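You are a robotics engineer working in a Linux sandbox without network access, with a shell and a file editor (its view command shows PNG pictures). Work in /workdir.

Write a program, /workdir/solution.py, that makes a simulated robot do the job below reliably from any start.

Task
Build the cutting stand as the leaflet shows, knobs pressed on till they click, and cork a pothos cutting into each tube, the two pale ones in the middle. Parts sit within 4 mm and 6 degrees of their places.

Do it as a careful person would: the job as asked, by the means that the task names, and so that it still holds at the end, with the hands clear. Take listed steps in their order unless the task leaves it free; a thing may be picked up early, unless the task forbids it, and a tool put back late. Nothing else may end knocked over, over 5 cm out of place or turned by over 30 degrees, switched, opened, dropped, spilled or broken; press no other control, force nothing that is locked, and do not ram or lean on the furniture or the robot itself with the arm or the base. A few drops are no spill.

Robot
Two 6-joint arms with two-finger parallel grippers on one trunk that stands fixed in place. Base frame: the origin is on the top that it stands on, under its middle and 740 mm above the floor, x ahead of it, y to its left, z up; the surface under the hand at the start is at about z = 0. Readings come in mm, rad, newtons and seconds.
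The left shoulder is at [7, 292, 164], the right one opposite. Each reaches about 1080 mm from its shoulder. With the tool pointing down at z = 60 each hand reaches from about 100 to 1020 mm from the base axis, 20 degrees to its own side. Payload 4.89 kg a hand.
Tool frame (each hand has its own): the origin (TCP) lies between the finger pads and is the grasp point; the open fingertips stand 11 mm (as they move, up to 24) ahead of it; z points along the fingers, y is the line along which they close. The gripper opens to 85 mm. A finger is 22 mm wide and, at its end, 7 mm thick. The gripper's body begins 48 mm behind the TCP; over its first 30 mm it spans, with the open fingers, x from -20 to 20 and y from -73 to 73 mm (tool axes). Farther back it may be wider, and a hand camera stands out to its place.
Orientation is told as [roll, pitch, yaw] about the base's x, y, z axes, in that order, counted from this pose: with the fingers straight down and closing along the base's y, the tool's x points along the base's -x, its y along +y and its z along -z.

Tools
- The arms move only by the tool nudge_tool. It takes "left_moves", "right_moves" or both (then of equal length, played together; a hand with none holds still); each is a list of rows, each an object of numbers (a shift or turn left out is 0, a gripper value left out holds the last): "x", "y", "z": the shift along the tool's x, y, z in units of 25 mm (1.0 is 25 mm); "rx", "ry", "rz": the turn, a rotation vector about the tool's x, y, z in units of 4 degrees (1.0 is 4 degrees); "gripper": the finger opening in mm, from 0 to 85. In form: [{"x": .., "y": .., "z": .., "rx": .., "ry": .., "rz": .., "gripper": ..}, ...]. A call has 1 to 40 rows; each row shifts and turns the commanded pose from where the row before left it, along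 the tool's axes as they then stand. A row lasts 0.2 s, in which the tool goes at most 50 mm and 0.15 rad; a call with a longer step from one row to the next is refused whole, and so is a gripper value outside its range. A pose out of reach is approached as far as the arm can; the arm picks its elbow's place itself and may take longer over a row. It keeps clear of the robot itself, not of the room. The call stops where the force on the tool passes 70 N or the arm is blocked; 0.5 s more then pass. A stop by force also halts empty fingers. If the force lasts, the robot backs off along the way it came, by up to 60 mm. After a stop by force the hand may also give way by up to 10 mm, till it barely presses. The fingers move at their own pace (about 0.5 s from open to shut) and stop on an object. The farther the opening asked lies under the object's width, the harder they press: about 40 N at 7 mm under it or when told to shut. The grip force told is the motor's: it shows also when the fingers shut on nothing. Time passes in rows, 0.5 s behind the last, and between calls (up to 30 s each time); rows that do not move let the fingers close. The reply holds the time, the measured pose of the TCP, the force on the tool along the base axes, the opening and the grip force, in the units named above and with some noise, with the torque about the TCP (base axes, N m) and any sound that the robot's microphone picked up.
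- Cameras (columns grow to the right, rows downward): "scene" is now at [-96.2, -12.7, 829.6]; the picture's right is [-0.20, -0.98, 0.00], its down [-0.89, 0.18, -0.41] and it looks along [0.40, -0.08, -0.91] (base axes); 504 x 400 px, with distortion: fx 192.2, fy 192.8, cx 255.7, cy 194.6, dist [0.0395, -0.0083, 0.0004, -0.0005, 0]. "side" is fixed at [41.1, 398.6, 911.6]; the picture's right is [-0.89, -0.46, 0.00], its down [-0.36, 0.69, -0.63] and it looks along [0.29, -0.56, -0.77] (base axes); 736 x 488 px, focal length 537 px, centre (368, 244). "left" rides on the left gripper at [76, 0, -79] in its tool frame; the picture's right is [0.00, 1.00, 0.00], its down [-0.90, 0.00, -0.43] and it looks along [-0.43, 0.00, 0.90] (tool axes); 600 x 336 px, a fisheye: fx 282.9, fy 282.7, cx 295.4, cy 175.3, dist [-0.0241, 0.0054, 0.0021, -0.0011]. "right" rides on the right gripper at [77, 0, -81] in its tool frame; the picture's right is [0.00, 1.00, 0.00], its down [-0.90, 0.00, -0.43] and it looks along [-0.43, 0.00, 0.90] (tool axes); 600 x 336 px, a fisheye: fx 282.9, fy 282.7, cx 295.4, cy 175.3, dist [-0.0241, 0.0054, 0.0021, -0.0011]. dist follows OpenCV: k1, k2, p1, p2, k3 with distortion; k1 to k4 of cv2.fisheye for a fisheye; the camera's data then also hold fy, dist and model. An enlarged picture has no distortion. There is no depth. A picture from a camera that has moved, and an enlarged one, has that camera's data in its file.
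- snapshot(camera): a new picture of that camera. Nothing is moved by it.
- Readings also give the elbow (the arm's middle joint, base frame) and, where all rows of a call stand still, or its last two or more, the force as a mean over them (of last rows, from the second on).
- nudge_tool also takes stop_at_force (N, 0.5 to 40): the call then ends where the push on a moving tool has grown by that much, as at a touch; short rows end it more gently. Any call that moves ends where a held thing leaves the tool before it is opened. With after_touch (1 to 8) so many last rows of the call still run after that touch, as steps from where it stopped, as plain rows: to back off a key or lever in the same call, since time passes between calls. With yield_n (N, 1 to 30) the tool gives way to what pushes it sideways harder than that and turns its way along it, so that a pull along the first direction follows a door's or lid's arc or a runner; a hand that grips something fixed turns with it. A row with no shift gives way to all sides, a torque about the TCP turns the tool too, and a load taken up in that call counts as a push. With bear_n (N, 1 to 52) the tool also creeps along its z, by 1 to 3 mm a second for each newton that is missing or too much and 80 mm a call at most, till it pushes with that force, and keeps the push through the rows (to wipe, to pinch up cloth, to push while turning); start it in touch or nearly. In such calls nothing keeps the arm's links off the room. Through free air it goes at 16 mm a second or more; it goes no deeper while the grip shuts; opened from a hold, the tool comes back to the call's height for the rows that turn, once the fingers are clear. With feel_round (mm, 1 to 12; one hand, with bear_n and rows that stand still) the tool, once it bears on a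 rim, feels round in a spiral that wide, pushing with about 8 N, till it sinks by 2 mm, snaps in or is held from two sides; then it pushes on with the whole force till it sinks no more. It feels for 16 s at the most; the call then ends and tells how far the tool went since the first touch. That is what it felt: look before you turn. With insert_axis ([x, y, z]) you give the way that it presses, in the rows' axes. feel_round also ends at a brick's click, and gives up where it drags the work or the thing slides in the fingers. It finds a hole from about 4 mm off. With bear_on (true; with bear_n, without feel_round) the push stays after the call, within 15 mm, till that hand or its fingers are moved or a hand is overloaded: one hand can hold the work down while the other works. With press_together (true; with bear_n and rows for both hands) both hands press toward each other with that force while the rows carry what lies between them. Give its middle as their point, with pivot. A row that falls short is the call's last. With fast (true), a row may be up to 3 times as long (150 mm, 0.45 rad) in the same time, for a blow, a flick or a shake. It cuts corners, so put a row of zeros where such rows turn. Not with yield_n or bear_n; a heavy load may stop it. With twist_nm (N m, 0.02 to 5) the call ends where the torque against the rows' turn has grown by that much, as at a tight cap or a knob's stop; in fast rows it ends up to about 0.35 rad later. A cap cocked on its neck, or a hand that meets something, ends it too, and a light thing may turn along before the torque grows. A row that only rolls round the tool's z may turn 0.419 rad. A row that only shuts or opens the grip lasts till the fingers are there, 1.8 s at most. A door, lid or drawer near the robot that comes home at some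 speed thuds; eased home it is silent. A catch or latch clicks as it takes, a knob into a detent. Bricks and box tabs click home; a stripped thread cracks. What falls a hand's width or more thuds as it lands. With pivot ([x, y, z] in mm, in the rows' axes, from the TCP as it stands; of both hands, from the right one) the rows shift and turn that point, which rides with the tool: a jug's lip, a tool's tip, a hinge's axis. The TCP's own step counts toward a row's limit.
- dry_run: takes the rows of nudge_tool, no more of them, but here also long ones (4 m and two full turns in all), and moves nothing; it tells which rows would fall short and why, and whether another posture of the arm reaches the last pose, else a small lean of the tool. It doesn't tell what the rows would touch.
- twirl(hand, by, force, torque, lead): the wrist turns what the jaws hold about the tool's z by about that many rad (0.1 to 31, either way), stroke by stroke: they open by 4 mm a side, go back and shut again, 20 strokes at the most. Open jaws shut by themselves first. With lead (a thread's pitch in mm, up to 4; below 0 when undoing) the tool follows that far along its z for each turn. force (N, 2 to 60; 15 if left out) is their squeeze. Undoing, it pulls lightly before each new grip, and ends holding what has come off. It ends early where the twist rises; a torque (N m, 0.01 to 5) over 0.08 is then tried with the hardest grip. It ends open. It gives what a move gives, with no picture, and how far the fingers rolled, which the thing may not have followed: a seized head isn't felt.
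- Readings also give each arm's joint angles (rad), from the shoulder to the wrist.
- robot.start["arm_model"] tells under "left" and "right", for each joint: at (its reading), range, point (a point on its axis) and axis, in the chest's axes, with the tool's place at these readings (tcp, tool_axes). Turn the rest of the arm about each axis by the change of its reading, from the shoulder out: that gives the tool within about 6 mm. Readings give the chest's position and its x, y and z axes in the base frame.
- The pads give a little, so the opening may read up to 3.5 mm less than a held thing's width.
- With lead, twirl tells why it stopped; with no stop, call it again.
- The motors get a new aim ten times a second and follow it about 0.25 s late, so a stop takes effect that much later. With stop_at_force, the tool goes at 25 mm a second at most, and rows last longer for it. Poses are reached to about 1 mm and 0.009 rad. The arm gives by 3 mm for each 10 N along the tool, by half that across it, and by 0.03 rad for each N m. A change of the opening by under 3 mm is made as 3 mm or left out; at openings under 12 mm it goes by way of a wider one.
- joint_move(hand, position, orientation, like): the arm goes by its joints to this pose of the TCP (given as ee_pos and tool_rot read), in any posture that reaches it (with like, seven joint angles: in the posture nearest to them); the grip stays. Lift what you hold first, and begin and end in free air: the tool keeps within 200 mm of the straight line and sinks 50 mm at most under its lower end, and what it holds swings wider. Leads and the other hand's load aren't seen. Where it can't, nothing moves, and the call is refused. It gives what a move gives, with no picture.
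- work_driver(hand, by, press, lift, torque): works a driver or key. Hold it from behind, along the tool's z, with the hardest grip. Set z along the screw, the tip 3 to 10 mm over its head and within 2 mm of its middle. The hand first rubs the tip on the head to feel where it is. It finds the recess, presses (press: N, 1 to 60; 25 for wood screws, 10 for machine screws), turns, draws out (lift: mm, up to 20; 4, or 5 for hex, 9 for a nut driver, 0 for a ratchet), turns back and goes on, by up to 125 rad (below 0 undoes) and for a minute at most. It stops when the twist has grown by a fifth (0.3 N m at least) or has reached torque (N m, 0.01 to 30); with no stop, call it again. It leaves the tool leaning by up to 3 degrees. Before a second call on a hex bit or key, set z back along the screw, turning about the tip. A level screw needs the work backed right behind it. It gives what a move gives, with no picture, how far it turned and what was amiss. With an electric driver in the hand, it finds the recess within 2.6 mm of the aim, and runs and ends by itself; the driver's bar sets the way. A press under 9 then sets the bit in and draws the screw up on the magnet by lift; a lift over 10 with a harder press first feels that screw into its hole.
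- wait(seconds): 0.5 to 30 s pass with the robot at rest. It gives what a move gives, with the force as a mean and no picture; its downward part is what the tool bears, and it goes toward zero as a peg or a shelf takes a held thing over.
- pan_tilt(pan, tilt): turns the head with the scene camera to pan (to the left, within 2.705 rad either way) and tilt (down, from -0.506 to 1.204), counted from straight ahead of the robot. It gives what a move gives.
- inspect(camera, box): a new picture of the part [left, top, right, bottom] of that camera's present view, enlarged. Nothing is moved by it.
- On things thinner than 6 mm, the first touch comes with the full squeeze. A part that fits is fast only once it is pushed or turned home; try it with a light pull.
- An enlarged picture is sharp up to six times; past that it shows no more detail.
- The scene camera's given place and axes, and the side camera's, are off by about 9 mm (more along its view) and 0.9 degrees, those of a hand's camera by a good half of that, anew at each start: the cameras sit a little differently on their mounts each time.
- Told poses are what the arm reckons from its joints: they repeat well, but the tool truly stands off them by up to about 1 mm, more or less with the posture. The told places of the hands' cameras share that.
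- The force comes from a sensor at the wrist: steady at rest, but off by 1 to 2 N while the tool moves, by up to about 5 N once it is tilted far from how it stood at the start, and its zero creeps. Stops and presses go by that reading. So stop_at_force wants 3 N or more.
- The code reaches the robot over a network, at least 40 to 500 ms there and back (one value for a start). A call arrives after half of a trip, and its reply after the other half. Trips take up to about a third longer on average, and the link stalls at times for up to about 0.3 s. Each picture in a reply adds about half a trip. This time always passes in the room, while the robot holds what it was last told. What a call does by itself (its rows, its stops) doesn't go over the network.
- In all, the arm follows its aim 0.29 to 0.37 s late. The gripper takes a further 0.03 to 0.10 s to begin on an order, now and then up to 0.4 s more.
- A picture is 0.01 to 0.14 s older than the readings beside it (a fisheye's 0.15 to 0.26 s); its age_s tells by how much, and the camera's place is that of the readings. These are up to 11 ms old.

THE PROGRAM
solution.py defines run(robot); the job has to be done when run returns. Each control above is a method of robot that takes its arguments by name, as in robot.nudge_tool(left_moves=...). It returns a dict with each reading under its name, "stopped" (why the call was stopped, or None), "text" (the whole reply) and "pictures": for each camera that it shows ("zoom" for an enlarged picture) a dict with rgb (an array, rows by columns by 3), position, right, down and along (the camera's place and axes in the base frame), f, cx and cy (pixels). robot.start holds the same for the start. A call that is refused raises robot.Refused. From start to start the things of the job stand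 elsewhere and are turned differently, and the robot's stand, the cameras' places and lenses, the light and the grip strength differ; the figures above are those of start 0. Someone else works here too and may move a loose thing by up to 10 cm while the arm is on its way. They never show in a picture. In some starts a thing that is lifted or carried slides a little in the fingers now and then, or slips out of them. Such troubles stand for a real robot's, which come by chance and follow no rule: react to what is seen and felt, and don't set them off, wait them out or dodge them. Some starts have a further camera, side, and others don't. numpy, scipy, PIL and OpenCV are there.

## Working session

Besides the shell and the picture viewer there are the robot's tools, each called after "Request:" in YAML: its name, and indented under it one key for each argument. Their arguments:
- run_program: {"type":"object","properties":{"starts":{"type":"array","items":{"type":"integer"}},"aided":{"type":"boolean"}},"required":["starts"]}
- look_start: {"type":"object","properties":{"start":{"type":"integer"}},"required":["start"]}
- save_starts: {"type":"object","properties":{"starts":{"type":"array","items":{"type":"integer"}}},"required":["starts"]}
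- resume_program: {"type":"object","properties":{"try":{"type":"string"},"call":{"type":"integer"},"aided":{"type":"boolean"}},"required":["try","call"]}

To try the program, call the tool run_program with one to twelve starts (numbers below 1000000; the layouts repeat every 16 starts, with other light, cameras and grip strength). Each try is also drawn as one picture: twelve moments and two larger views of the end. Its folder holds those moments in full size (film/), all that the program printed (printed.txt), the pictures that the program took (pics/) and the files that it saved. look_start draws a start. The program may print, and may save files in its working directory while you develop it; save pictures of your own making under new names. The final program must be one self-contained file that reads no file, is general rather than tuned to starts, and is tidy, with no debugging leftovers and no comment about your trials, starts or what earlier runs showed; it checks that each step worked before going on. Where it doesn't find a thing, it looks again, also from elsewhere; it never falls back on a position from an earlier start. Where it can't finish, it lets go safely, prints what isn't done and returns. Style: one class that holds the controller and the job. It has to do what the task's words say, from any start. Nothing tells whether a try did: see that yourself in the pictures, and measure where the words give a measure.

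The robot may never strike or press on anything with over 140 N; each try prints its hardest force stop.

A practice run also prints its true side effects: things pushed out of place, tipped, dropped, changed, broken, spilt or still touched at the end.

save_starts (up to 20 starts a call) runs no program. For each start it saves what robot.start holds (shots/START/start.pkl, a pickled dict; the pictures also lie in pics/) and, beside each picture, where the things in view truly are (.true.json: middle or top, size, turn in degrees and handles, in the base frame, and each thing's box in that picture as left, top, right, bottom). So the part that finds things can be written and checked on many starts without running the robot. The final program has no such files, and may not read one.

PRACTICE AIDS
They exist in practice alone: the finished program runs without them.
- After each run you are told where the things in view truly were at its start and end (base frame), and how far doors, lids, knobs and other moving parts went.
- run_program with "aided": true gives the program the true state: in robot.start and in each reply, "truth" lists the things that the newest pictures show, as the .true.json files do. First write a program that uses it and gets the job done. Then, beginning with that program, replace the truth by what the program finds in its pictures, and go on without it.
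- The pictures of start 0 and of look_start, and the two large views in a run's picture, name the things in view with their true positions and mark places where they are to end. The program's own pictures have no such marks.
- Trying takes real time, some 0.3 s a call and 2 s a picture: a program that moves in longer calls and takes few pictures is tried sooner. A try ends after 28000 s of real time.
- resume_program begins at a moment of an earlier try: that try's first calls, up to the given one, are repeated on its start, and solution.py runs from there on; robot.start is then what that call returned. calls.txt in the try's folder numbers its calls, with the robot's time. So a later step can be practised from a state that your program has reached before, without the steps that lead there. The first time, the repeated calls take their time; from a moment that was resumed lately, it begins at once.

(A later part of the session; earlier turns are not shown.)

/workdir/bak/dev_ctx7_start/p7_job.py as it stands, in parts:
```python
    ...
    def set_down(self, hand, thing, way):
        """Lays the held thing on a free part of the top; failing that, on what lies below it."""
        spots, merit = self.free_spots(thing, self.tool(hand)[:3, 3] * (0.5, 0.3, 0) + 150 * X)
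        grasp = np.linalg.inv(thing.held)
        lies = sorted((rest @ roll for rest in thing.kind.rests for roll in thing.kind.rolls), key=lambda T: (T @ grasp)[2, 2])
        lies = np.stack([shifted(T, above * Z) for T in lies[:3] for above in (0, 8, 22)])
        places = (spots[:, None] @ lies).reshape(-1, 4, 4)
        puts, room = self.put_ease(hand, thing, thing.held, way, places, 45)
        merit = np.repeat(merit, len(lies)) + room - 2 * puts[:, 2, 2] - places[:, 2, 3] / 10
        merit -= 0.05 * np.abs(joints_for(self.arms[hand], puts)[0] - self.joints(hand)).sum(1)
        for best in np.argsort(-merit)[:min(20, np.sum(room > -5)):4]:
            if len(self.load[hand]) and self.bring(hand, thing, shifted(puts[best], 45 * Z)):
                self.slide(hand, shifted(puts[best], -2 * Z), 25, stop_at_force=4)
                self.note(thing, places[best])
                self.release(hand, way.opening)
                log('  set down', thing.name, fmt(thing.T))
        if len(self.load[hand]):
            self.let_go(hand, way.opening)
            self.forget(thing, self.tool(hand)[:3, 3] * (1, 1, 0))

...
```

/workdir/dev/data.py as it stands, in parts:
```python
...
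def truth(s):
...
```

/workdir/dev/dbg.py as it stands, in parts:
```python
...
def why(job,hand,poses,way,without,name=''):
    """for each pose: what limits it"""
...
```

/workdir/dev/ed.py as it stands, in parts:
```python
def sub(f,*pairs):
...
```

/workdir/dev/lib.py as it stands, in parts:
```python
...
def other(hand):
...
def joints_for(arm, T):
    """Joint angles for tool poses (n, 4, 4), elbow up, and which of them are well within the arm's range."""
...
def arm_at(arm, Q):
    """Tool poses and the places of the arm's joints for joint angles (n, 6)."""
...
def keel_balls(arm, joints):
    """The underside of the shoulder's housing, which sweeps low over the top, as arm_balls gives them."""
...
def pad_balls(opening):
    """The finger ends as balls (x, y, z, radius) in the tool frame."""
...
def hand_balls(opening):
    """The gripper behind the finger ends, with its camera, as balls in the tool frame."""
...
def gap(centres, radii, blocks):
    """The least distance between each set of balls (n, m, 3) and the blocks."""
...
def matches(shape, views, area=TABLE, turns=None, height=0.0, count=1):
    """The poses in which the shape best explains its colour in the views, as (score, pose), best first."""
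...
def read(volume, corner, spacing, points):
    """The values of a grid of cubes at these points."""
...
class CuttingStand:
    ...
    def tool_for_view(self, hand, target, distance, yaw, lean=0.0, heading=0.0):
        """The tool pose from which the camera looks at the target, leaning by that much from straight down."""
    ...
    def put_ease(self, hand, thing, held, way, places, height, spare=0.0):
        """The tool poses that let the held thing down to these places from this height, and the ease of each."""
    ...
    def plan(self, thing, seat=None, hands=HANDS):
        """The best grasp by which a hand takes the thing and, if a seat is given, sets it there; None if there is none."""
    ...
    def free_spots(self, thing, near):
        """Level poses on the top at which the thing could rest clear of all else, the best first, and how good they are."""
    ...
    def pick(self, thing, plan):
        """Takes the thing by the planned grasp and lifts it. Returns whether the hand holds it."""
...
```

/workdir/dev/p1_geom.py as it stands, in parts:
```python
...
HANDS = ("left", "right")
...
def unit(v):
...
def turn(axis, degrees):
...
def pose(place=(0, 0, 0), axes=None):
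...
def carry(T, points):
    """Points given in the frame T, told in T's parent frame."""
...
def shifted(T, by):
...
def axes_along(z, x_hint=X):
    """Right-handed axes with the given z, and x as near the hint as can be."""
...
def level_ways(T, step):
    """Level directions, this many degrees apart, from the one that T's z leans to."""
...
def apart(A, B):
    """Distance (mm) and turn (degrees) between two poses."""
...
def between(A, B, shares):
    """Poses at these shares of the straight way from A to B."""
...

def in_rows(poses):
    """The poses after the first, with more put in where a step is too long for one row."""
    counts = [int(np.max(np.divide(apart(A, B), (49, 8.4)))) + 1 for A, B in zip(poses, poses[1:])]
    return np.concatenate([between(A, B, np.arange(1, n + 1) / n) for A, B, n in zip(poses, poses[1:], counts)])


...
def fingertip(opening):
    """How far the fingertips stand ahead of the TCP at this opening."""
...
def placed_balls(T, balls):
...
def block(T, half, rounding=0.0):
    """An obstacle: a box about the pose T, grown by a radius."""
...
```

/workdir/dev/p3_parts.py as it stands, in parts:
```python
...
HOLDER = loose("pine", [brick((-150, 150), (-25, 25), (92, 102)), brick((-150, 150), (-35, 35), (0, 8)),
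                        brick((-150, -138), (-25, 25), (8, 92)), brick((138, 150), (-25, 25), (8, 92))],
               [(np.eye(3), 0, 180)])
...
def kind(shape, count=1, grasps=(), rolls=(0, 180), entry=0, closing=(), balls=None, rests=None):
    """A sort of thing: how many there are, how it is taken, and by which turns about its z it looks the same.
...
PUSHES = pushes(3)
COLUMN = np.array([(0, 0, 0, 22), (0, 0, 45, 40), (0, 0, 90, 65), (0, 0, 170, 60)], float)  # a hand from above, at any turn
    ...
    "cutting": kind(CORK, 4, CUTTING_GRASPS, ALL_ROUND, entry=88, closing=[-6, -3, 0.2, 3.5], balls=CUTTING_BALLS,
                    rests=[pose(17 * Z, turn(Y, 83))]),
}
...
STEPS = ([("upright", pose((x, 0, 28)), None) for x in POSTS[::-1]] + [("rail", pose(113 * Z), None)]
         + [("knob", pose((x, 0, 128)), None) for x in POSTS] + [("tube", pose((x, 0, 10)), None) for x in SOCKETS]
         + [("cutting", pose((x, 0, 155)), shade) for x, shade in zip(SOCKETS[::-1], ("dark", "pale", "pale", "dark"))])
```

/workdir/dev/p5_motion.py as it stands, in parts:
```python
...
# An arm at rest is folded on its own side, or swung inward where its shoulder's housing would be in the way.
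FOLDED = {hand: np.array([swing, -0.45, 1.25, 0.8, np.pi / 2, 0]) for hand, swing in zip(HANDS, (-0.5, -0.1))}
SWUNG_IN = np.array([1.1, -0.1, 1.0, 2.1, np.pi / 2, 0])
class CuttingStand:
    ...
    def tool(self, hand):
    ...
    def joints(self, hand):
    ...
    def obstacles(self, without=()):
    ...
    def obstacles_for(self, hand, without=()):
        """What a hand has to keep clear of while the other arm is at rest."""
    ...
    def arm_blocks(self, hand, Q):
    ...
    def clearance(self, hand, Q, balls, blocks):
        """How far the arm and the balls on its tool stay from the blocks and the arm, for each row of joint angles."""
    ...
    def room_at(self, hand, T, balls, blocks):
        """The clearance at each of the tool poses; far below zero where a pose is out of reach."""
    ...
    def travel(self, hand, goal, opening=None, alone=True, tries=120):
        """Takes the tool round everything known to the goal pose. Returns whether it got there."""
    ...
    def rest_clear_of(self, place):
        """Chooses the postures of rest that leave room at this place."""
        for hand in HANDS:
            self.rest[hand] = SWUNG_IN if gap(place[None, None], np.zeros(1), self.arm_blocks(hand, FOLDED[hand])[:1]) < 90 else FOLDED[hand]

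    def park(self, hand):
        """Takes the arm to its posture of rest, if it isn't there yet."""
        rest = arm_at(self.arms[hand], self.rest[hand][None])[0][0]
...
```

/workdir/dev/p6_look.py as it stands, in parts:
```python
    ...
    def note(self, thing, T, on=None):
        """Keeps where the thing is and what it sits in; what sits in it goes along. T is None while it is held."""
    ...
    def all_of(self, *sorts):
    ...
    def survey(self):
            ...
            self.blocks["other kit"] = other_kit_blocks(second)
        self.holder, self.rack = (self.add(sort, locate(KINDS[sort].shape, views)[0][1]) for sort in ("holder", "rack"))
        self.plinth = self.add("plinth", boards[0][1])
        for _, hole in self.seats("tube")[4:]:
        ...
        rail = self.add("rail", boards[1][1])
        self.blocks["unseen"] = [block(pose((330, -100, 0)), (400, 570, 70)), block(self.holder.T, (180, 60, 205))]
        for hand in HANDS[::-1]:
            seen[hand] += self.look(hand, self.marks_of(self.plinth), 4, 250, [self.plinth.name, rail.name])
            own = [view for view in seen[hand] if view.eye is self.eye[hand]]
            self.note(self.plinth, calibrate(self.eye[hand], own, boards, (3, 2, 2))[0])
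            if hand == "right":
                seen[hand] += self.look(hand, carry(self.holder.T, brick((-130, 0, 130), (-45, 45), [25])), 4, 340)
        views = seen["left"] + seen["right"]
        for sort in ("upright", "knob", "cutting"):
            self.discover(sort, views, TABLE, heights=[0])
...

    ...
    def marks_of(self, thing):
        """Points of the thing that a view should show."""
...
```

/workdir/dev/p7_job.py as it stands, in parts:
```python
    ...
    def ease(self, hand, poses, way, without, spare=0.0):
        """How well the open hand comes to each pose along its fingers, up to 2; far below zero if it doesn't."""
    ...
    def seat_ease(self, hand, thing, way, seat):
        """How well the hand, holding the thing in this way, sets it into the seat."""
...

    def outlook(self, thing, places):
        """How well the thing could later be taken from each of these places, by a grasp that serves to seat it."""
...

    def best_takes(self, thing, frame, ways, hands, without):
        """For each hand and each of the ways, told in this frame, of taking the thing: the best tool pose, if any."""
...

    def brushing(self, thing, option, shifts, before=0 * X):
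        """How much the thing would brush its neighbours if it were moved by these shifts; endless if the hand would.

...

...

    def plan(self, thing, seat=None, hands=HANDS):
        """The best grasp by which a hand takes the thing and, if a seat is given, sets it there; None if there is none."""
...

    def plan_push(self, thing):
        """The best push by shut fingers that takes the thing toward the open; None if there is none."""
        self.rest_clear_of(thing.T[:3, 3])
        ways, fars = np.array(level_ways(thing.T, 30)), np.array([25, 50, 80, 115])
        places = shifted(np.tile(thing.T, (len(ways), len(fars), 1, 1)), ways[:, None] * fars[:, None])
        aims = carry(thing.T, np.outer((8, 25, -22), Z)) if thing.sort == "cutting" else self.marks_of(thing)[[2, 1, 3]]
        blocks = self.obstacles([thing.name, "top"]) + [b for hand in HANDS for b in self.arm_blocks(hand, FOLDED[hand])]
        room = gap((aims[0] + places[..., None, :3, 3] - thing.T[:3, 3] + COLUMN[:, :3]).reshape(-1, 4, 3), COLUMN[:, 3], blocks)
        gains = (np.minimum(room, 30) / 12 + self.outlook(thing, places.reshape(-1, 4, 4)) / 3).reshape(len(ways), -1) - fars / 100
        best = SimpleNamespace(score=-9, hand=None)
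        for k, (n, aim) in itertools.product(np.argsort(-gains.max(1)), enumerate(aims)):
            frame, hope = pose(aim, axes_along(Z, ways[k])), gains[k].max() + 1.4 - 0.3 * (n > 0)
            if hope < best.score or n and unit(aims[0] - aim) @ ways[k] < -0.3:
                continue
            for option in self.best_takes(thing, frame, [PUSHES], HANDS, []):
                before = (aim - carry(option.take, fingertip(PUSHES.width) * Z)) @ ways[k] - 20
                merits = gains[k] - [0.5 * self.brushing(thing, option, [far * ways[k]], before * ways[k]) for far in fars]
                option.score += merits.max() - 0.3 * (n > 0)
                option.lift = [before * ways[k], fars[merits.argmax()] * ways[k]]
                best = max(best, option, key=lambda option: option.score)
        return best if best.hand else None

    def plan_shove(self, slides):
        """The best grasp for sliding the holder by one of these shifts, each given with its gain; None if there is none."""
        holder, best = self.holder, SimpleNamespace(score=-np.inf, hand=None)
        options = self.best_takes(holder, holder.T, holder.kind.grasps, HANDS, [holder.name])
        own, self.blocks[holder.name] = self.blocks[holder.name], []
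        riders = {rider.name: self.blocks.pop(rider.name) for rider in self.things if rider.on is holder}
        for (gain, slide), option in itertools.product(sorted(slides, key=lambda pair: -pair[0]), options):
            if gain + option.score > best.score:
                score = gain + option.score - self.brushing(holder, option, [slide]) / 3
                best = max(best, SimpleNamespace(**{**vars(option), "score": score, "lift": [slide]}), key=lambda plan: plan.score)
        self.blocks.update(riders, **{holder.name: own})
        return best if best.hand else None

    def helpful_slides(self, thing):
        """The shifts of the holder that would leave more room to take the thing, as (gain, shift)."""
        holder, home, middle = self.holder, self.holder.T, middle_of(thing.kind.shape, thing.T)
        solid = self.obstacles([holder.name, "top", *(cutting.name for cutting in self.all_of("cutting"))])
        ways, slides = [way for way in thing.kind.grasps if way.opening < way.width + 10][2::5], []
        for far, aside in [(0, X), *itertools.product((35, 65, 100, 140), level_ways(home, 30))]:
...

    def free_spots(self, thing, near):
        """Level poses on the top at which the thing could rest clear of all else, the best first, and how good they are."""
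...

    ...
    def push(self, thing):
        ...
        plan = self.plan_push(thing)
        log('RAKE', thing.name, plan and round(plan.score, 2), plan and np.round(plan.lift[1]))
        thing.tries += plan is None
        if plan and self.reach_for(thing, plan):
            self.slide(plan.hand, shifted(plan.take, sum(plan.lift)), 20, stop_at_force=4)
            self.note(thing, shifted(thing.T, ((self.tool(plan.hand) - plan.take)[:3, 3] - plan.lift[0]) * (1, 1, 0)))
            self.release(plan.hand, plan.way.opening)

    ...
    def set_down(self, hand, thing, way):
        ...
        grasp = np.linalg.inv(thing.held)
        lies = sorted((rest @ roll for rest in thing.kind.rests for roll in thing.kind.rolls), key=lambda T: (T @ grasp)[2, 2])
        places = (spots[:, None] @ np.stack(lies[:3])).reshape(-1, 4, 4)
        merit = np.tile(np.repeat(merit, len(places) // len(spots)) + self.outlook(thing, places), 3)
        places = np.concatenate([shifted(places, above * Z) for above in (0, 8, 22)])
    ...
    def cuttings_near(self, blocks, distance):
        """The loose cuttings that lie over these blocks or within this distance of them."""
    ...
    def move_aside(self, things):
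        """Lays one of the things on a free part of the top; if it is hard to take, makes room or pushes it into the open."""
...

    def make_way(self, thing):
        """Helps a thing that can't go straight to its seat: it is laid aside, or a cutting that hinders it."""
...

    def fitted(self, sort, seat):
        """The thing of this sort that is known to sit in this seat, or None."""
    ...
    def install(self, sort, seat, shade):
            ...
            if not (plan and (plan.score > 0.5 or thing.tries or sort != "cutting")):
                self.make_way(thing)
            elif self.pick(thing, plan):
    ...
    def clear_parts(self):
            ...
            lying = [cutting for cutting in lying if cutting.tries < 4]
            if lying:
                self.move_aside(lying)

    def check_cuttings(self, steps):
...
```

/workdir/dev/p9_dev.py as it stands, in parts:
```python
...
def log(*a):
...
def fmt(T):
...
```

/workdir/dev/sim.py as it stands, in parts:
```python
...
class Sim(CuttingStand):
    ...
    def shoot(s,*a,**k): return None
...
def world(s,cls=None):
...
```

```bash
cd /workdir; for s in 13 4 14 10; do echo "== $s"; grep -E 'ASIDE|RAKE|SHOVE|reach|set down|STEP|no way|brought' /tmp/sim$s.txt | sed -E 's/\|yaw [-0-9.]+//; s/score //; s/ +/ /g' | cut -c1-110 | grep -v -E 'tube|knob|STEP (4|5|6|7|8|9)$|rail' | head -34; done
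```

```text
== 13
ASIDE cutting 15 1.65
 reach cutting 15 left w 27 49 tilt 68 (300.8 -126.0 43.8|z -0.11 0.04 -0.99) 1.65 [ 0. 0. 60.]
 set down cutting 15 (240.0 -20.0 17.0|z -0.00 -0.99 0.12)
ASIDE cutting 13 None
SHOVE 0 None None
RAKE cutting 13 None None
ASIDE cutting 13 None
SHOVE 0 None None
RAKE cutting 13 None None
ASIDE cutting 13 None
SHOVE 0 None None
RAKE cutting 13 None None
ASIDE cutting 13 None
SHOVE 0 None None
RAKE cutting 13 None None
STEP 0
 reach upright 9 left w 36 58 tilt 60 (479.0 -182.8 28.1|z -0.05 0.50 -0.87) 3.0 [ 0. 0. 60.]
STEP 1
ASIDE cutting 15 2.0
 reach cutting 15 left w 27 49 tilt 78 (240.0 -29.1 31.3|z -0.00 0.09 -1.00) 2.0 [ 0. 0. 60.]
 set down cutting 15 (240.0 -20.0 17.0|z -0.00 -0.99 0.12)
ASIDE cutting 15 2.0
 reach cutting 15 left w 27 49 tilt 78 (240.0 -29.1 31.3|z -0.00 0.09 -1.00) 2.0 [ 0. 0. 60.]
 set down cutting 15 (240.0 -20.0 17.0|z -0.00 -0.99 0.12)
ASIDE cutting 15 2.0
 reach cutting 15 left w 27 49 tilt 78 (240.0 -29.1 31.3|z -0.00 0.09 -1.00) 2.0 [ 0. 0. 60.]
 set down cutting 15 (240.0 -20.0 17.0|z -0.00 -0.99 0.12)
ASIDE cutting 12 0.14
 reach cutting 12 left w 27 36.0 tilt 68 (272.4 -251.9 31.8|z 0.26 -0.27 -0.93) 0.14 [ 0. 0. 60.]
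 set down cutting 12 (240.0 -260.0 17.0|z 0.00 0.99 0.12)
ASIDE cutting 12 2.0
 reach cutting 12 right w 27 49 tilt 78 (240.0 -250.9 31.3|z 0.00 -0.09 -1.00) 2.0 [ 0. 0. 60.]
 set down cutting 12 (240.0 -260.0 17.0|z 0.00 0.99 0.12)
ASIDE cutting 12 2.0
== 4
ASIDE cutting 13 0.43
 reach cutting 13 right w 27 49 tilt 150 (115.4 18.8 45.1|z -0.68 0.27 -0.68) 0.43 [13. 21. 3.]
STEP 0
 reach upright 8 left w 36 45.0 tilt 60 (470.9 -71.9 28.1|z 0.02 0.50 -0.87) 2.37 [ 0. 0. 60.]
STEP 1
ASIDE cutting 15 -1.7
 reach cutting 15 right w 27 49 tilt 105 (353.8 -283.0 36.0|z 0.07 0.42 -0.91) -1.7 [-17. -52. 3.]
 set down cutting 15 (420.0 -380.0 17.0|z 0.99 0.00 0.12)
ASIDE upright 9 1.28
 reach upright 9 left w 36 58 tilt 72 (455.3 215.6 28.0|z 0.03 -0.31 -0.95) 1.28 [ 0. 0. 60.]
 set down upright 9 (150.0 190.0 9.0|z -0.00 -1.00 0.00)
 reach upright 9 right w 36 58 tilt 60 (150.0 113.0 28.1|z 0.00 0.50 -0.87) 3.86 [ 0. 0. 60.]
STEP 2
STEP 3
 reach cutting 12 left w 27 49 tilt 68 (148.0 -118.3 28.5|z 0.19 -0.22 -0.96) 3.81 [ 0. 0. 60.]
STEP 10
 reach cutting 14 right w 27 36.0 tilt 78 (622.3 -206.3 26.8|z -0.01 -0.11 -0.99) 2.77 [ 0. 0. 60.]
STEP 11
STEP 12
 reach cutting 15 right w 27 49 tilt 62 (432.7 -380.0 30.4|z -0.36 -0.00 -0.93) 3.86 [ 0. 0. 60.]
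== 14
ASIDE cutting 12 2.0
 reach cutting 12 left w 27 49 tilt 78 (189.4 -17.7 46.9|z 0.02 0.01 -1.00) 2.0 [ 0. 0. 60.]
 not brought None [400. 29.]
 not brought None [417. 30.]
 not brought None [410. 30.]
 not brought None [433. 72.]
 not brought None [393. 73.]
STEP 0
 reach upright 9 left w 36 58 tilt 60 (410.0 -60.1 28.1|z -0.05 0.50 -0.87) 3.29 [ 0. 0. 60.]
 no way to the grasp
 reach upright 8 left w 36 45.0 tilt 60 (416.4 187.1 28.1|z -0.01 -0.50 -0.87) 2.62 [ 0. 0. 60.]
 not brought None [129. 90.]
 not brought None [505. 1.]
 not brought None [587. 44.]
 not brought None [511. 91.]
 not brought None [481. 91.]
 not brought None [595. 1.]
 reach upright 9 right w 36 58 tilt 50 (410.4 -64.2 27.1|z -0.07 0.64 -0.77) 2.9 [ 0. 0. 60.]
STEP 1
== 10
ASIDE cutting 12 None
RAKE cutting 12 -1.45 [ 17. -19. 0.]
 reach cutting 12 left w 3 3 tilt 109 (175.3 -108.5 35.6|z -0.25 -0.23 -0.94) -1.45 [ 6. -7. 0.]
ASIDE cutting 12 None
RAKE cutting 12 -2.55 [ 17. -19. 0.]
 reach cutting 12 right w 3 3 tilt 144 (178.3 -139.4 38.1|z -0.61 -0.55 -0.57) -2.55 [ 6. -7. 0.]
ASIDE cutting 12 None
RAKE cutting 12 -2.69 [ 17. -19. 0.]
 reach cutting 12 right w 3 3 tilt 89 (191.1 -138.3 41.1|z 0.23 -0.25 -0.94) -2.69 [ 12. -13. 0.]
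ASIDE cutting 12 None
SHOVE 0 None None
RAKE cutting 12 -2.31 [-24. 8. 0.]
 reach cutting 12 left w 3 3 tilt 106 (269.0 -192.3 41.1|z -0.11 -0.33 -0.94) -2.31 [-9. 3. 0.]
STEP 0
 reach upright 8 left w 36 58 tilt 60 (470.5 49.4 28.1|z 0.00 -0.50 -0.87) 3.11 [ 0. 0. 60.]
STEP 1
 reach upright 9 right w 36 45.0 tilt 60 (470.5 -168.9 28.1|z 0.00 0.50 -0.87) 2.67 [ 0. 0. 60.]
STEP 2
STEP 3
ASIDE cutting 15 -1.56
 reach cutting 15 right w 27 36.0 tilt 120 (598.0 -256.1 31.1|z 0.32 0.52 -0.79) -1.56 [-13. -21. 3.]
 set down cutting 15 (210.0 -20.0 17.0|z 0.00 0.99 0.12)
 reach cutting 15 left w 27 49 tilt 68 (210.0 -8.6 30.9|z 0.00 -0.26 -0.97) 3.99 [ 0. 0. 60.]
STEP 10
 reach cutting 13 right w 27 49 tilt 68 (133.2 -132.2 35.7|z 0.28 -0.32 -0.91) 3.49 [ 0. 0. 60.]
STEP 11
 reach cutting 14 right w 27 36.0 tilt 78 (457.1 -493.6 27.8|z 0.02 0.09 -1.00) 2.95 [ 0. 0. 60.]
STEP 12
 reach cutting 12 right w 27 36.0 tilt 78 (183.7 -199.0 35.2|z 0.47 -0.24 -0.85) 1.83 [ 0. 0. 60.]
```

```bash
cd /workdir && cat > /tmp/t.py <<'E'
exec(open('/workdir/dev/dbg.py').read())
for s,n in ((4,13),(14,12)):
    job=world(s); t=[t for t in job.things if t.name==f'cutting {n}'][0]; p=job.plan(t); job.pick(t,p); hand=p.hand
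    spots,merit=job.free_spots(t,job.tool(hand)[:3,3]*(0.5,0.3,0)+150*X); print(len(spots))
    grasp=np.linalg.inv(t.held); lies=sorted((rest@roll for rest in t.kind.rests for roll in t.kind.rolls),key=lambda T:(T@grasp)[2,2])
    places=(spots[:,None]@np.stack(lies[:3])).reshape(-1,4,4)
    puts,room=job.put_ease(hand,t,t.held,p.way,places,45); print('room ok',(room>-5).sum())
    import collections
    print(collections.Counter(w[1] for w in why(job,hand,puts[::40],p.way,[t.name])))
    balls=np.vstack([pad_balls(27),hand_balls(27),job.load[hand]]); Q=job.joints(hand)[None]
    print('Q',np.round(Q,2),{k:round(job.clearance(hand,Q,balls,b)[0]) for k,b in job.blocks.items() if b and job.clearance(hand,Q,balls,b)[0]<25})
    print('other parked',job.park(other(hand)),job.rest)
E
python3 /tmp/t.py; cat dev/fake.py
```

```text
  reach cutting 13 right w 27 49 tilt 150 (115.4 18.8 45.1|z -0.68 0.27 -0.68|yaw -49.6) score 0.43 [13. 21.  3.]
  HOLD0 cutting 13 8 [-0.8365, -0.2241, -0.5, 4.0, 0.2588, -0.9659, -0.0, -0.0, -0.483, -0.1294, 0.866, 8.9037]
400
room ok 0
Counter({'reach': 14, 'arm:holder 0': 6, 'arm:walls': 6, 'hand:top': 2, 'arm:cutting 15': 1, 'arm:top': 1})
Q [[ 0.74  0.15  2.18  1.89  0.86 -1.84]] {'trunk': 18}
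other parked True {'left': array([-0.5       , -0.45      ,  1.25      ,  0.8       ,  1.57079633,
        0.        ]), 'right': array([-0.1       , -0.45      ,  1.25      ,  0.8       ,  1.57079633,
        0.        ])}
  reach cutting 12 left w 27 49 tilt 78 (189.4 -17.7 46.9|z 0.02 0.01 -1.00|yaw -162.9) score 2.0 [ 0.  0. 60.]
  HOLD0 cutting 12 7 [0.2079, -0.0, -0.9781, 7.8252, -0.0, -1.0, -0.0, 0.0, -0.9781, 0.0, -0.2079, 14.9951]
400
room ok 435
Counter({'reach': 15, 'pads:top': 11, 'arm:leaflet': 4})
Q [[1.   0.06 2.17 2.23 1.59 1.29]] {}
other parked False {'left': array([-0.5       , -0.45      ,  1.25      ,  0.8       ,  1.57079633,
        0.        ]), 'right': array([-0.1       , -0.45      ,  1.25      ,  0.8       ,  1.57079633,
        0.        ])}
import pickle,numpy as np,copy
from scipy.spatial.transform import Rotation as Rot
R0=np.diag([-1.,1,-1])
class Fake:
    class Refused(Exception): pass
    def __init__(s,n):
        s.start=pickle.load(open(f'/workdir/shots/{n}/start.pkl','rb')); s.st=dict(s.start)
    def nudge_tool(s,left_moves=None,right_moves=None,**k):
        s.st=dict(s.st)
        for h,m in (('left',left_moves),('right',right_moves)):
            if not m: continue
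            p=np.array(s.st[h+'_ee_pos']); R=Rot.from_euler('xyz',s.st[h+'_tool_rot']).as_matrix()@R0
            for r in m:
                d=25*np.array([r.get(a,0) for a in 'xyz']); w=np.radians(4)*np.array([r.get('r'+a,0) for a in 'xyz'])
                assert np.linalg.norm(d)<=50 and np.linalg.norm(w)<=0.15,(d,w)
                p=p+R@d; R=R@Rot.from_rotvec(w).as_matrix(); s.st['time_s']+=0.2
                if 'gripper' in r: s.st[h+'_grip_width']=r['gripper']
            s.st[h+'_ee_pos']=list(p); s.st[h+'_tool_rot']=list(Rot.from_matrix(R@R0).as_euler('xyz'))
        s.st['time_s']+=0.5
        return s.st
    def inspect(s,**k): return {'pictures':{'zoom':None}}
```

```bash
cd /workdir && cat > /tmp/t.py <<'E'
exec(open('/workdir/dev/dbg.py').read())
for s in (0,5,14,13):
    job=world(s); print(s,'holder',fmt(job.holder.T),[ (t['centre'],t['yaw']) for t in truth(s) if 'holder' in t['name']] if 1 else '', 'start',np.round(job.joints('right'),2),job.arms['right'].base)
    for x,y,d,yaw in ((480, -330, 520, 0), (230, -330, 520, 0), (200, -90, 520, 40), (450, -70, 520, 0),(300, -20, 400, -75), (300, -20, 380, 90),(230,-330,520,-40),(230,-330,520,40),(230,-330,520,90),(230,-330,520,-90)):
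        T=job.tool_for_view('right',(x,y,0),d,yaw); Q,ok=joints_for(job.arms['right'],T[None]); j=arm_at(job.arms['right'],Q)[1]
        if s in (0,14): print('   ',x,y,yaw,np.round(Q[0],2),ok,round(gap(*keel_balls(job.arms['right'],j),job.blocks[job.holder.name])[0]))
print([round(joints_for(world(s).arms['right'],world(s).aim['right'][None])[0][0,0],2) for s in range(16)])
E
python3 /tmp/t.py 2>&1 | cut -c1-220
```

```text
0 holder (346.0 -322.0 0.0|z 0.00 0.00 1.00|yaw 2.0) [([346.0, -322.0, 51.0], -88.0)] start [ 0.07 -0.09  1.51  1.42  1.57  0.07] [  60.  -419.9  164. ]
    480 -330 0 [-0.08  0.19  1.15  0.89  1.6  -0.07] [ True] 1000
    230 -330 0 [-0.15 -0.41  1.67  0.82  1.63 -0.13] [ True] 69
    200 -90 40 [ 0.76 -0.01  1.36  0.91  1.54  0.06] [ True] 1000
    450 -70 0 [0.37 0.37 0.92 0.87 1.41 0.34] [ True] 1000
    300 -20 -75 [ 0.41 -0.3   2.04  1.81  1.13  1.74] [ True] 1000
    300 -20 90 [ 0.92  0.22  1.49  1.34  1.83 -0.6 ] [ True] 1000
    230 -330 -40 [-0.5  -0.53  1.72  0.76  1.48  0.18] [ True] 18
    230 -330 40 [ 0.16 -0.4   1.68  0.88  1.79 -0.5 ] [ True] 1000
    230 -330 90 [ 0.44 -0.54  1.79  1.05  1.97 -1.09] [ True] 1000
    230 -330 -90 [-1.14 -0.8   1.8   0.59  1.39  0.4 ] [ True] -10
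5 holder (287.0 -237.0 0.0|z 0.00 0.00 1.00|yaw -11.0) [([287.0, -237.0, 51.0], -101.0)] start [ 0.01 -0.09  1.68  1.59  1.57  0.01] [  60.1 -420.2  164. ]
14 holder (239.8 -192.1 0.0|z 0.00 0.00 1.00|yaw 177.9) [] start [0.68 0.09 1.48 1.56 1.57 0.68] [  60.1 -420.   164. ]
    480 -330 0 [-0.08  0.18  1.15  0.89  1.61 -0.07] [ True] -1
    230 -330 0 [-0.15 -0.42  1.67  0.82  1.64 -0.13] [ True] -4
    200 -90 40 [ 0.76 -0.01  1.36  0.91  1.55  0.05] [ True] 1000
    450 -70 0 [0.37 0.37 0.92 0.86 1.42 0.34] [ True] 56
    300 -20 -75 [ 0.41 -0.31  2.04  1.81  1.13  1.73] [ True] 62
    300 -20 90 [ 0.92  0.22  1.48  1.34  1.83 -0.6 ] [ True] 1000
    230 -330 -40 [-0.5  -0.53  1.73  0.76  1.49  0.17] [ True] 7
    230 -330 40 [ 0.15 -0.4   1.68  0.89  1.8  -0.5 ] [ True] 17
    230 -330 90 [ 0.44 -0.54  1.79  1.05  1.97 -1.09] [ True] 67
    230 -330 -90 [-1.14 -0.8   1.8   0.59  1.39  0.39] [ True] 1000
13 holder (459.0 -346.0 0.0|z 0.00 0.00 1.00|yaw -7.0) [([459.0, -346.0, 51.0], -97.0)] start [0.21 0.04 1.59 1.63 1.57 0.2 ] [  60.1 -420.1  163.9]
[np.float64(0.07), np.float64(-0.18), np.float64(0.11), np.float64(0.01), np.float64(0.01), np.float64(0.01), np.float64(0.19), np.float64(0.01), np.float64(-0.02), np.float64(0.01), np.float64(0.2), np.float64(0.73), np
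```

```bash
cd /workdir && cat > /tmp/e4.py <<'E'
exec(open('/workdir/dev/ed.py').read())
sub('p5_motion.py',('zip(HANDS, (-0.5, -0.1))','zip(HANDS, (-0.5, 0.3))'))
sub('p6_look.py',
 ('''((480, -330, 520, 0), (230, -330, 520, 0), (200''','''((230, -330, 520, 90), (480, -330, 520, 0), (200'''),
 ('''        for hand in HANDS:
            for x, y, distance, yaw in stations[hand]:
                if self.travel(hand, self.tool_for_view(hand, (x, y, 0), distance, yaw), 85):
                    seen[hand].append(self.shoot(hand))
''','''        for hand in HANDS[::-1]:
            for x, y, distance, yaw in stations[hand]:
                if any(self.travel(hand, self.tool_for_view(hand, (x, y, 0), distance, yaw + by), 85) for by in (0, 45, 90)):
                    seen[hand].append(self.shoot(hand))
                if seen["right"] and len(self.blocks["unseen"]) < 3:
                    self.blocks["unseen"].append(block(matches(HOLDER, seen["right"])[0][1], (165, 45, 205)))
                    log('  holder first', fmt(self.blocks["unseen"][-1][0]))
'''),
 ('''block(self.holder.T, (180, 60, 205))]''','''block(self.holder.T, (160, 50, 205))]'''))
sub('p3_parts.py',
 ('rests=[pose(17 * Z, turn(Y, 83))]','rests=[pose(17 * Z, turn(Y, 83)), pose(48 * Z, turn(Y, 112))]'))
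between('p7_job.py','    def outlook(self','    def best_takes(self','''    def take_ease(self, hand, thing, way, places):
        """How well the hand takes the thing from each of these places, by the steepest pose of this way."""
        takes = places[:, None] @ way.poses
        return self.ease(hand, takes[np.arange(len(places)), takes[:, :, 2, 2].argmin(1)], way, [thing.name])

    def outlook(self, thing, places):
        """How well the thing could later be taken from each of these places, by a grasp that serves to seat it."""
        seats = [seat for sort, seat, shade in STEPS if (sort, shade) == (thing.sort, thing.shade)]
        seat, best = min(seats, key=lambda seat: self.fitted(thing.sort, seat) is not None), np.full(len(places), -4.0)
        rest, self.rest = self.rest, dict(FOLDED)
        self.blocks["stand"] = [block(self.plinth.T @ pose(70 * Z), (175, 23, 70))] * (thing.sort == "cutting")
        for hand in HANDS:
            ways = [(self.seat_ease(hand, thing, way, seat) - way.cost, way) for way in thing.kind.grasps if way.cost < 1.25]
            for score, way in sorted(ways, key=lambda pair: -pair[0])[:4]:
                best = np.maximum(best, score + self.take_ease(hand, thing, way, places))
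        self.rest, self.blocks["stand"] = rest, []
        return best

    def openness(self, thing, places):
        """How easy the thing would be to take at each of these places; where it couldn't be, how much room is round it."""
        blocks = self.obstacles([thing.name, "top"]) + [b for hand in HANDS for b in self.arm_blocks(hand, self.rest[hand])]
        room = gap(placed_balls(places, thing.kind.balls[[0]] if thing.sort == "cutting" else thing.kind.balls).mean(1)[:, None]
                   + COLUMN[:, :3], COLUMN[:, 3], blocks)
        narrow = [way for way in thing.kind.grasps if way.opening < way.width + 10]
        scores = [self.take_ease(hand, thing, way, places) - way.cost for hand in HANDS for way in narrow[2::3]]
        return np.minimum(room, 20) / 25 + np.maximum(np.max(scores, 0), -2)

''')
between('p7_job.py','    def brushing(self','    def plan(self','''    def passes(self, thing, option, shifts):
        """Whether the hand can move from the option's pose through these shifts."""
        balls = np.vstack([pad_balls(option.way.width), hand_balls(option.way.width)])
        riders = [rider.name for rider in self.things if rider.on is thing]
        return self.room_at(option.hand, track(option.take, shifts), balls, self.obstacles_for(option.hand, [thing.name, "top", *riders])).min() > 0

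    def brushing(self, thing, poses):
        """How much the thing would brush its neighbours on its way through these poses."""
        riders = [rider.name for rider in self.things if rider.on is thing]
        at = placed_balls(poses, thing.kind.balls).reshape(-1, 1, 3)
        room = gap(at, np.zeros(1), self.obstacles([thing.name, "top", *riders])).reshape(len(poses), -1)
        depth = np.maximum(thing.kind.balls[:, 3] - room, 0)
        return np.maximum(depth - depth[0], 0).max(0).sum() / 15

    def way_out(self, thing, option):
        """Shifts that lift the thing from among its neighbours or out of its hole, and what they cost."""
        if thing.on:
            ways = [[(60 if thing.on is self.rack else thing.kind.entry + 18) * thing.T[:3, 2]]]
        else:
            slides = [far * aside + 3 * Z for far in (25, 55, 95) for aside in level_ways(thing.T, 45)]
            ways = [[60 * Z]] + [[slide, slide + 60 * Z] for slide in slides]
        best = (None, 9.0)
        for shifts in ways:
            if best[1] > 0.2 and self.passes(thing, option, shifts):
                cost = 0 if thing.on else self.brushing(thing, track(thing.T, shifts))
                best = min(best, (shifts, cost + (len(shifts) - 1) * np.linalg.norm(shifts[0]) / 150), key=lambda way: way[1])
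        return best

''')
between('p7_job.py','    def plan_push(self','    def free_spots(self','''    def plan_push(self, thing):
        """The best push by shut fingers that takes the thing toward the open; None if there is none."""
        self.rest_clear_of(thing.T[:3, 3])
        if thing.sort == "cutting":
            levers = carry(thing.T, np.array([(8, 65), (25, 65), (-22, 65), (-45, 65), (75, -30)])[..., None] * Z)
        else:
            levers = [(aim, None) for aim in self.marks_of(thing)[1:4]]
        tries = [(aim, way, far, pushed(thing.T, aim, pivot, far * way))
                 for (aim, pivot), way, far in itertools.product(levers, level_ways(thing.T, 30), (25, 50, 80))
                 if thing.sort != "cutting" or unit(thing.T[:3, 3] - aim) @ way > -0.3 or abs((aim - thing.T[:3, 3]) @ thing.T[:3, 2]) < 10]
        gains = self.openness(thing, np.stack([path[-1] for *_, path in tries]))
        gains -= [far / 100 + 0.5 * self.brushing(thing, path) for _, _, far, path in tries]
        best, takes = SimpleNamespace(score=-9, hand=None), {}
        for gain, (aim, way, far, path) in sorted(zip(gains, tries), key=lambda pair: -pair[0]):
            if gain + 1 > best.score and (key := (*aim, *way)) not in takes:
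                takes[key] = self.best_takes(thing, pose(aim, axes_along(Z, way)), [PUSHES], HANDS, [])
            for option in takes[key] if gain + 1 > best.score else ():
                slide = (far + (aim - carry(option.take, fingertip(PUSHES.width) * Z)) @ way - 18) * way
                if gain + option.score > best.score and self.passes(thing, option, [slide]):
                    best = SimpleNamespace(**{**vars(option), "score": gain + option.score, "lift": [slide], "end": path[-1]})
        return best if best.hand else None

    def plan_shove(self, slides):
        """The best grasp for sliding the holder by one of these shifts, each given with its gain; None if there is none."""
        holder, best = self.holder, SimpleNamespace(score=-np.inf, hand=None)
        options = self.best_takes(holder, holder.T, holder.kind.grasps, HANDS, [holder.name])
        for gain, slide in slides:
            gain -= self.brushing(holder, track(holder.T, [slide])) / 2
            for option in options:
                if gain + option.score > best.score and self.passes(holder, option, [slide]):
                    best = SimpleNamespace(**{**vars(option), "score": gain + option.score, "lift": [slide]})
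        return best if best.hand else None

    def helpful_slides(self, thing):
        """The shifts of the holder that would leave more room to take the thing, as (gain, shift)."""
        holder, home, slides = self.holder, self.holder.T, []
        solid = self.obstacles([holder.name, "top", *(cutting.name for cutting in self.all_of("cutting"))])
        for slide in [0 * X] + [home[:3, :3] @ (far * aside) for far in (35, 65, 100, 140) for aside in level_ways(home, 30)]:
            if not slides or gap(placed_balls(track(home, [slide])[1:], holder.kind.balls), holder.kind.balls[:, 3], solid).min() > 4:
                self.note(holder, shifted(home, slide))
                slides.append((self.openness(thing, thing.T[None])[0] - np.linalg.norm(slide) / 100, slide))
        self.note(holder, home)
        return [(gain, slide) for gain, slide in slides if gain > slides[0][0] + 0.7]

''')
sub('p1_geom.py',('''def in_rows(poses):''','''def track(T, shifts):
    """Poses along the straight ways from T through these shifts of it."""
    path = np.vstack([np.linspace(a, b, 7) for a, b in zip([0 * X, *shifts], shifts)])
    return shifted(np.tile(T, (len(path), 1, 1)), path)


def pushed(T, point, pivot, shift):
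    """The poses of a thing that is pushed at the point by this shift; it swings round a pivot that drags on the top."""
    lever = (point - pivot) * (1, 1, 0) if pivot is not None else 1e6 * X
    swing = np.degrees(np.arcsin(np.clip(np.cross(lever, shift)[2] / (lever @ lever + 900), -0.8, 0.8)))
    return np.stack([pose(point + k * shift, turn(Z, k * swing)) @ pose(-point) @ T for k in np.linspace(0, 1, 5)])


def in_rows(poses):'''))
sub('p7_job.py',
 ('''        lies = sorted((rest @ roll for rest in thing.kind.rests for roll in thing.kind.rolls), key=lambda T: (T @ grasp)[2, 2])
        places = (spots[:, None] @ np.stack(lies[:3])).reshape(-1, 4, 4)
''','''        lies = [T for rest in thing.kind.rests for T in sorted(rest @ thing.kind.rolls, key=lambda T: (T @ grasp)[2, 2])[:2]]
        places = (spots[:, None] @ np.stack(lies)).reshape(-1, 4, 4)
'''),
 ('np.repeat(merit, len(places) // len(spots))','np.repeat(merit, len(lies))'),
 ("plan and np.round(plan.lift[1]))","plan and np.round(plan.lift[0]), plan and np.round(carry(np.linalg.inv(thing.T) @ plan.take, 24 * Z)))"),
 ('''            self.slide(plan.hand, shifted(plan.take, sum(plan.lift)), 20, stop_at_force=4)
            self.note(thing, shifted(thing.T, ((self.tool(plan.hand) - plan.take)[:3, 3] - plan.lift[0]) * (1, 1, 0)))
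''','''            self.slide(plan.hand, shifted(plan.take, plan.lift[0]), 20, stop_at_force=4)
            share = apart(self.tool(plan.hand), plan.take)[0] / np.linalg.norm(plan.lift[0])
            self.note(thing, between(thing.T, plan.end, [share])[0])
'''))
between('p7_job.py','    def make_way(self','    def fitted(self','''    def hindering(self, thing, seat):
        """The other loose cuttings that make the thing harder to take, or to set into the seat if one is given."""
        def score(without):
            kept = {cutting.name: self.blocks.pop(cutting.name) for cutting in without}
            plan = self.plan(thing, seat)
            self.blocks.update(kept)
            return plan.score if plan else -9

        places = self.blocks[thing.name] + self.blocks[self.plinth.name] * (seat is not None)
        near = [cutting for cutting in self.cuttings_near(places, 90) if cutting is not thing and cutting.tries < 4]
        free = score(near) if near else 0
        if free < -8:
            return [cutting for cutting in self.cuttings_near(self.blocks[thing.name], 25) if any(cutting is c for c in near)]
        return [cutting for cutting in near if score([c for c in near if c is not cutting]) < free - 0.7]

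    def make_way(self, thing, seat=None):
        """Helps a thing that can't go straight to its seat: it is laid aside, or a cutting that hinders it."""
        self.move_aside(self.hindering(thing, seat) + [thing] * (thing.sort == "cutting") or [thing])

''')
sub('p7_job.py',('self.make_way(thing)','self.make_way(thing, seat)'),
 ('''            if lying:
                self.move_aside(lying)
''','''            if lying:
                self.make_way(max(lying, key=lambda cutting: cutting.T[2, 3] - 5 * cutting.tries))
'''))
E
python3 /tmp/e4.py && dev/build.sh && cat > dev/simall.sh <<'E'
#!/bin/bash
# runs the kinematic sim on the given layouts, two at a time
cd /workdir; printf '%s\n' "$@" | xargs -P 2 -n 1 python3 dev/sim.py 2>&1 | tee /tmp/simall.txt
E
cat > dev/sl.sh <<'E'
#!/bin/bash
for s in "$@"; do echo "== $s"; grep -E 'ASIDE|RAKE|SHOVE|reach|set down|STEP|no way|brought|FORGET|no put' /tmp/sim$s.txt | sed -E 's/\|yaw [-0-9.]+//; s/score //; s/ +/ /g; s/cutting /c/' | cut -c1-110 | grep -v -E 'tube|knob|STEP (2|3|4|5|6|7|8)$|rail' | head -${N:-34}; done
E
chmod +x dev/*.sh; timeout 575 dev/simall.sh 8 13 4 14 10 0 6 1
```

```text
8 242s aside 9 rake 4 shove 3 noway 0 notbrought 0 noput 0 | 
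13 369s aside 15 rake 9 shove 6 noway 0 notbrought 0 noput 0 | 
4 145s aside 3 rake 0 shove 0 noway 0 notbrought 0 noput 0 | 
10 150s aside 3 rake 0 shove 0 noway 0 notbrought 0 noput 0 | 
14 180s aside 4 rake 1 shove 1 noway 0 notbrought 0 noput 0 | 
```

```bash
cd /workdir && (dev/simall.sh 0 6 1 15 3 12 >/dev/null 2>&1 &) ; N=40 dev/sl.sh 8 13 14; uptime
```

```text
== 8
ASIDE c13 None
SHOVE 0 None None
RAKE c13 -1.73 [ 15. -43. 0.] [-6. 38. 75.]
 reach c13 right w 3 3 tilt 90 (94.6 -180.4 35.8|z 0.11 -0.32 -0.94) -1.73 [ 15. -43. 0.]
ASIDE c13 -0.17
 reach c13 left w 27 36.0 tilt 90 (170.7 -215.2 33.9|z 0.00 0.00 -1.00) -0.17 [ 0. 0. 60.]
 set down c13 (120.0 70.0 17.0|z 0.00 0.99 0.12)
ASIDE c15 0.74
 reach c15 left w 27 49 tilt 90 (212.8 -166.5 43.3|z 0.07 -0.01 -1.00) 0.74 [ 0. 0. 60.]
 set down c15 (120.0 -140.0 17.0|z 0.00 0.99 0.12)
ASIDE c14 None
SHOVE 0 None None
RAKE c14 -1.26 [-17. 24. 0.] [ 6. 11. -64.]
 reach c14 right w 3 3 tilt 116 (549.8 -291.6 30.9|z -0.36 0.50 -0.79) -1.26 [-17. 24. 0.]
ASIDE c15 2.0
 reach c15 right w 27 49 tilt 78 (120.0 -130.9 31.3|z 0.00 -0.09 -1.00) 2.0 [ 0. 0. 60.]
 set down c15 (120.0 -140.0 17.0|z 0.00 0.99 0.12)
ASIDE c15 2.0
 reach c15 right w 27 49 tilt 78 (120.0 -130.9 31.3|z 0.00 -0.09 -1.00) 2.0 [ 0. 0. 60.]
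 set down c15 (120.0 -140.0 17.0|z 0.00 0.99 0.12)
ASIDE c15 2.0
 reach c15 right w 27 49 tilt 78 (120.0 -130.9 31.3|z 0.00 -0.09 -1.00) 2.0 [ 0. 0. 60.]
 set down c15 (120.0 -140.0 17.0|z 0.00 0.99 0.12)
ASIDE c12 None
SHOVE 0 None None
RAKE c12 -2.4 [-64. -28. 0.] [ -7. -19. 107.]
 reach c12 left w 3 3 tilt 104 (310.9 -236.8 35.4|z 0.25 -0.56 -0.79) -2.4 [-64. -28. 0.]
ASIDE c14 None
RAKE c14 -0.94 [ -1. -114. 0.] [-12. 0. 126.]
 reach c14 left w 3 3 tilt 84 (507.2 -70.1 39.7|z 0.34 -0.00 -0.94) -0.94 [ -1. -114. 0.]
STEP 0
 reach upright 9 left w 36 58 tilt 60 (475.3 -149.3 28.1|z -0.06 0.50 -0.87) 3.28 [ 0. 0. 60.]
STEP 1
 reach upright 8 right w 36 58 tilt 50 (475.8 55.6 27.1|z 0.10 -0.64 -0.77) 2.79 [ 0. 0. 60.]
STEP 9
 reach c15 left w 27 49 tilt 62 (120.0 -127.3 30.4|z 0.00 -0.36 -0.93) 3.87 [ 0. 0. 60.]
STEP 10
 reach c13 right w 27 49 tilt 78 (120.0 79.1 31.3|z 0.00 -0.09 -1.00) 3.53 [ 0. 0. 60.]
STEP 11
 reach c14 right w 27 49 tilt 68 (509.5 -257.6 31.9|z 0.24 -0.27 -0.93) 2.0 [ 0. 0. 60.]
== 13
ASIDE c15 1.65
 reach c15 left w 27 49 tilt 68 (300.8 -126.0 43.8|z -0.11 0.04 -0.99) 1.65 [ 0. 0. 60.]
 set down c15 (240.0 -20.0 17.0|z -0.00 -0.99 0.12)
ASIDE c12 0.14
 reach c12 left w 27 36.0 tilt 68 (272.4 -251.9 31.8|z 0.26 -0.27 -0.93) 0.14 [ 0. 0. 60.]
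 set down c12 (240.0 -260.0 17.0|z 0.00 0.99 0.12)
ASIDE c12 2.0
 reach c12 left w 27 49 tilt 78 (240.0 -250.9 31.3|z 0.00 -0.09 -1.00) 2.0 [ 0. 0. 60.]
 set down c12 (240.0 -260.0 17.0|z 0.00 0.99 0.12)
ASIDE c12 2.0
 reach c12 left w 27 49 tilt 78 (240.0 -250.9 31.3|z 0.00 -0.09 -1.00) 2.0 [ 0. 0. 60.]
 set down c12 (240.0 -260.0 17.0|z 0.00 0.99 0.12)
ASIDE c12 2.0
 reach c12 left w 27 49 tilt 78 (240.0 -250.9 31.3|z 0.00 -0.09 -1.00) 2.0 [ 0. 0. 60.]
 set down c12 (240.0 -260.0 17.0|z 0.00 0.99 0.12)
ASIDE c13 None
SHOVE 0 None None
RAKE c13 -1.55 [-59. 8. 0.] [ -8. -45. 100.]
 reach c13 left w 3 3 tilt 101 (384.5 -286.1 38.4|z -0.04 -0.34 -0.94) -1.55 [-59. 8. 0.]
ASIDE c13 None
SHOVE 0 None None
RAKE c13 -0.2 [-23. -5. 0.] [ 3. -16. -22.]
 reach c13 left w 3 3 tilt 121 (300.7 -172.1 32.1|z 0.12 -0.60 -0.79) -0.2 [-23. -5. 0.]
STEP 0
 reach upright 9 left w 36 58 tilt 60 (479.0 -182.8 28.1|z -0.05 0.50 -0.87) 3.0 [ 0. 0. 60.]
STEP 1
ASIDE upright 8 1.09
 reach upright 8 right w 36 58 tilt 90 (474.3 89.1 25.6|z -0.00 0.00 -1.00) 1.09 [ 0. 0. 60.]
 set down upright 8 (330.0 -470.0 9.0|z 1.00 0.00 0.00)
 reach upright 8 right w 36 58 tilt 60 (407.0 -470.0 28.1|z -0.50 0.00 -0.87) 3.86 [ 0. 0. 60.]
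STEP 9
 reach c15 left w 27 49 tilt 68 (240.0 -31.4 30.9|z -0.00 0.26 -0.97) 3.95 [ 0. 0. 60.]
STEP 10
 reach c14 right w 27 49 tilt 68 (526.5 -488.3 31.4|z 0.15 0.17 -0.97) 3.8 [ 0. 0. 60.]
STEP 11
ASIDE c13 None
SHOVE 0 None None
RAKE c13 -3.24 [25. 38. 0.] [-2. 33. 44.]
 reach c13 left w 3 3 tilt 74 (258.7 -275.2 37.4|z 0.19 0.29 -0.94) -3.24 [25. 38. 0.]
ASIDE c13 None
== 14
ASIDE c12 2.0
 reach c12 left w 27 49 tilt 78 (189.4 -17.7 46.9|z 0.02 0.01 -1.00) 2.0 [ 0. 0. 60.]
 set down c12 (450.0 -320.0 17.0|z 0.70 0.70 0.12)
STEP 0
 reach upright 9 left w 36 58 tilt 60 (410.0 -60.1 28.1|z -0.05 0.50 -0.87) 3.29 [ 0. 0. 60.]
STEP 1
 reach upright 8 right w 36 45.0 tilt 60 (416.4 187.1 28.1|z -0.01 -0.50 -0.87) 2.62 [ 0. 0. 60.]
STEP 9
 reach c12 right w 27 49 tilt 62 (459.0 -311.0 30.4|z -0.25 -0.25 -0.93) 3.49 [ 0. 0. 60.]
STEP 10
ASIDE c15 None
SHOVE 0 None None
RAKE c15 2.81 [-41. -81. 0.] [ -4. 25. -37.]
 reach c15 left w 3 3 tilt 101 (318.0 -284.5 28.1|z -0.30 0.16 -0.94) 2.81 [-41. -81. 0.]
ASIDE c15 1.9
 reach c15 left w 27 49 tilt 90 (240.2 -358.6 27.8|z -0.08 0.07 -0.99) 1.9 [ 0. 0. 60.]
 set down c15 (420.0 -320.0 17.0|z -0.99 0.00 0.12)
 reach c13 left w 27 49 tilt 62 (187.3 -277.1 31.9|z -0.37 0.29 -0.88) 2.15 [ 0. 0. 60.]
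STEP 11
ASIDE c14 -0.08
 reach c14 right w 27 49 tilt 90 (414.8 -152.7 31.5|z -0.17 -0.22 -0.96) -0.08 [ 0. 0. 60.]
 set down c14 (150.0 70.0 17.0|z 0.00 0.99 0.12)
 reach c14 left w 27 49 tilt 62 (150.0 82.7 30.4|z 0.00 -0.36 -0.93) 3.45 [ 0. 0. 60.]
STEP 12
 reach c15 left w 27 49 tilt 68 (408.6 -320.0 30.9|z 0.26 0.00 -0.97) 3.7 [ 0. 0. 60.]
 02:01:43 up  8:20,  0 users,  load average: 0.00, 0.32, 0.63
```

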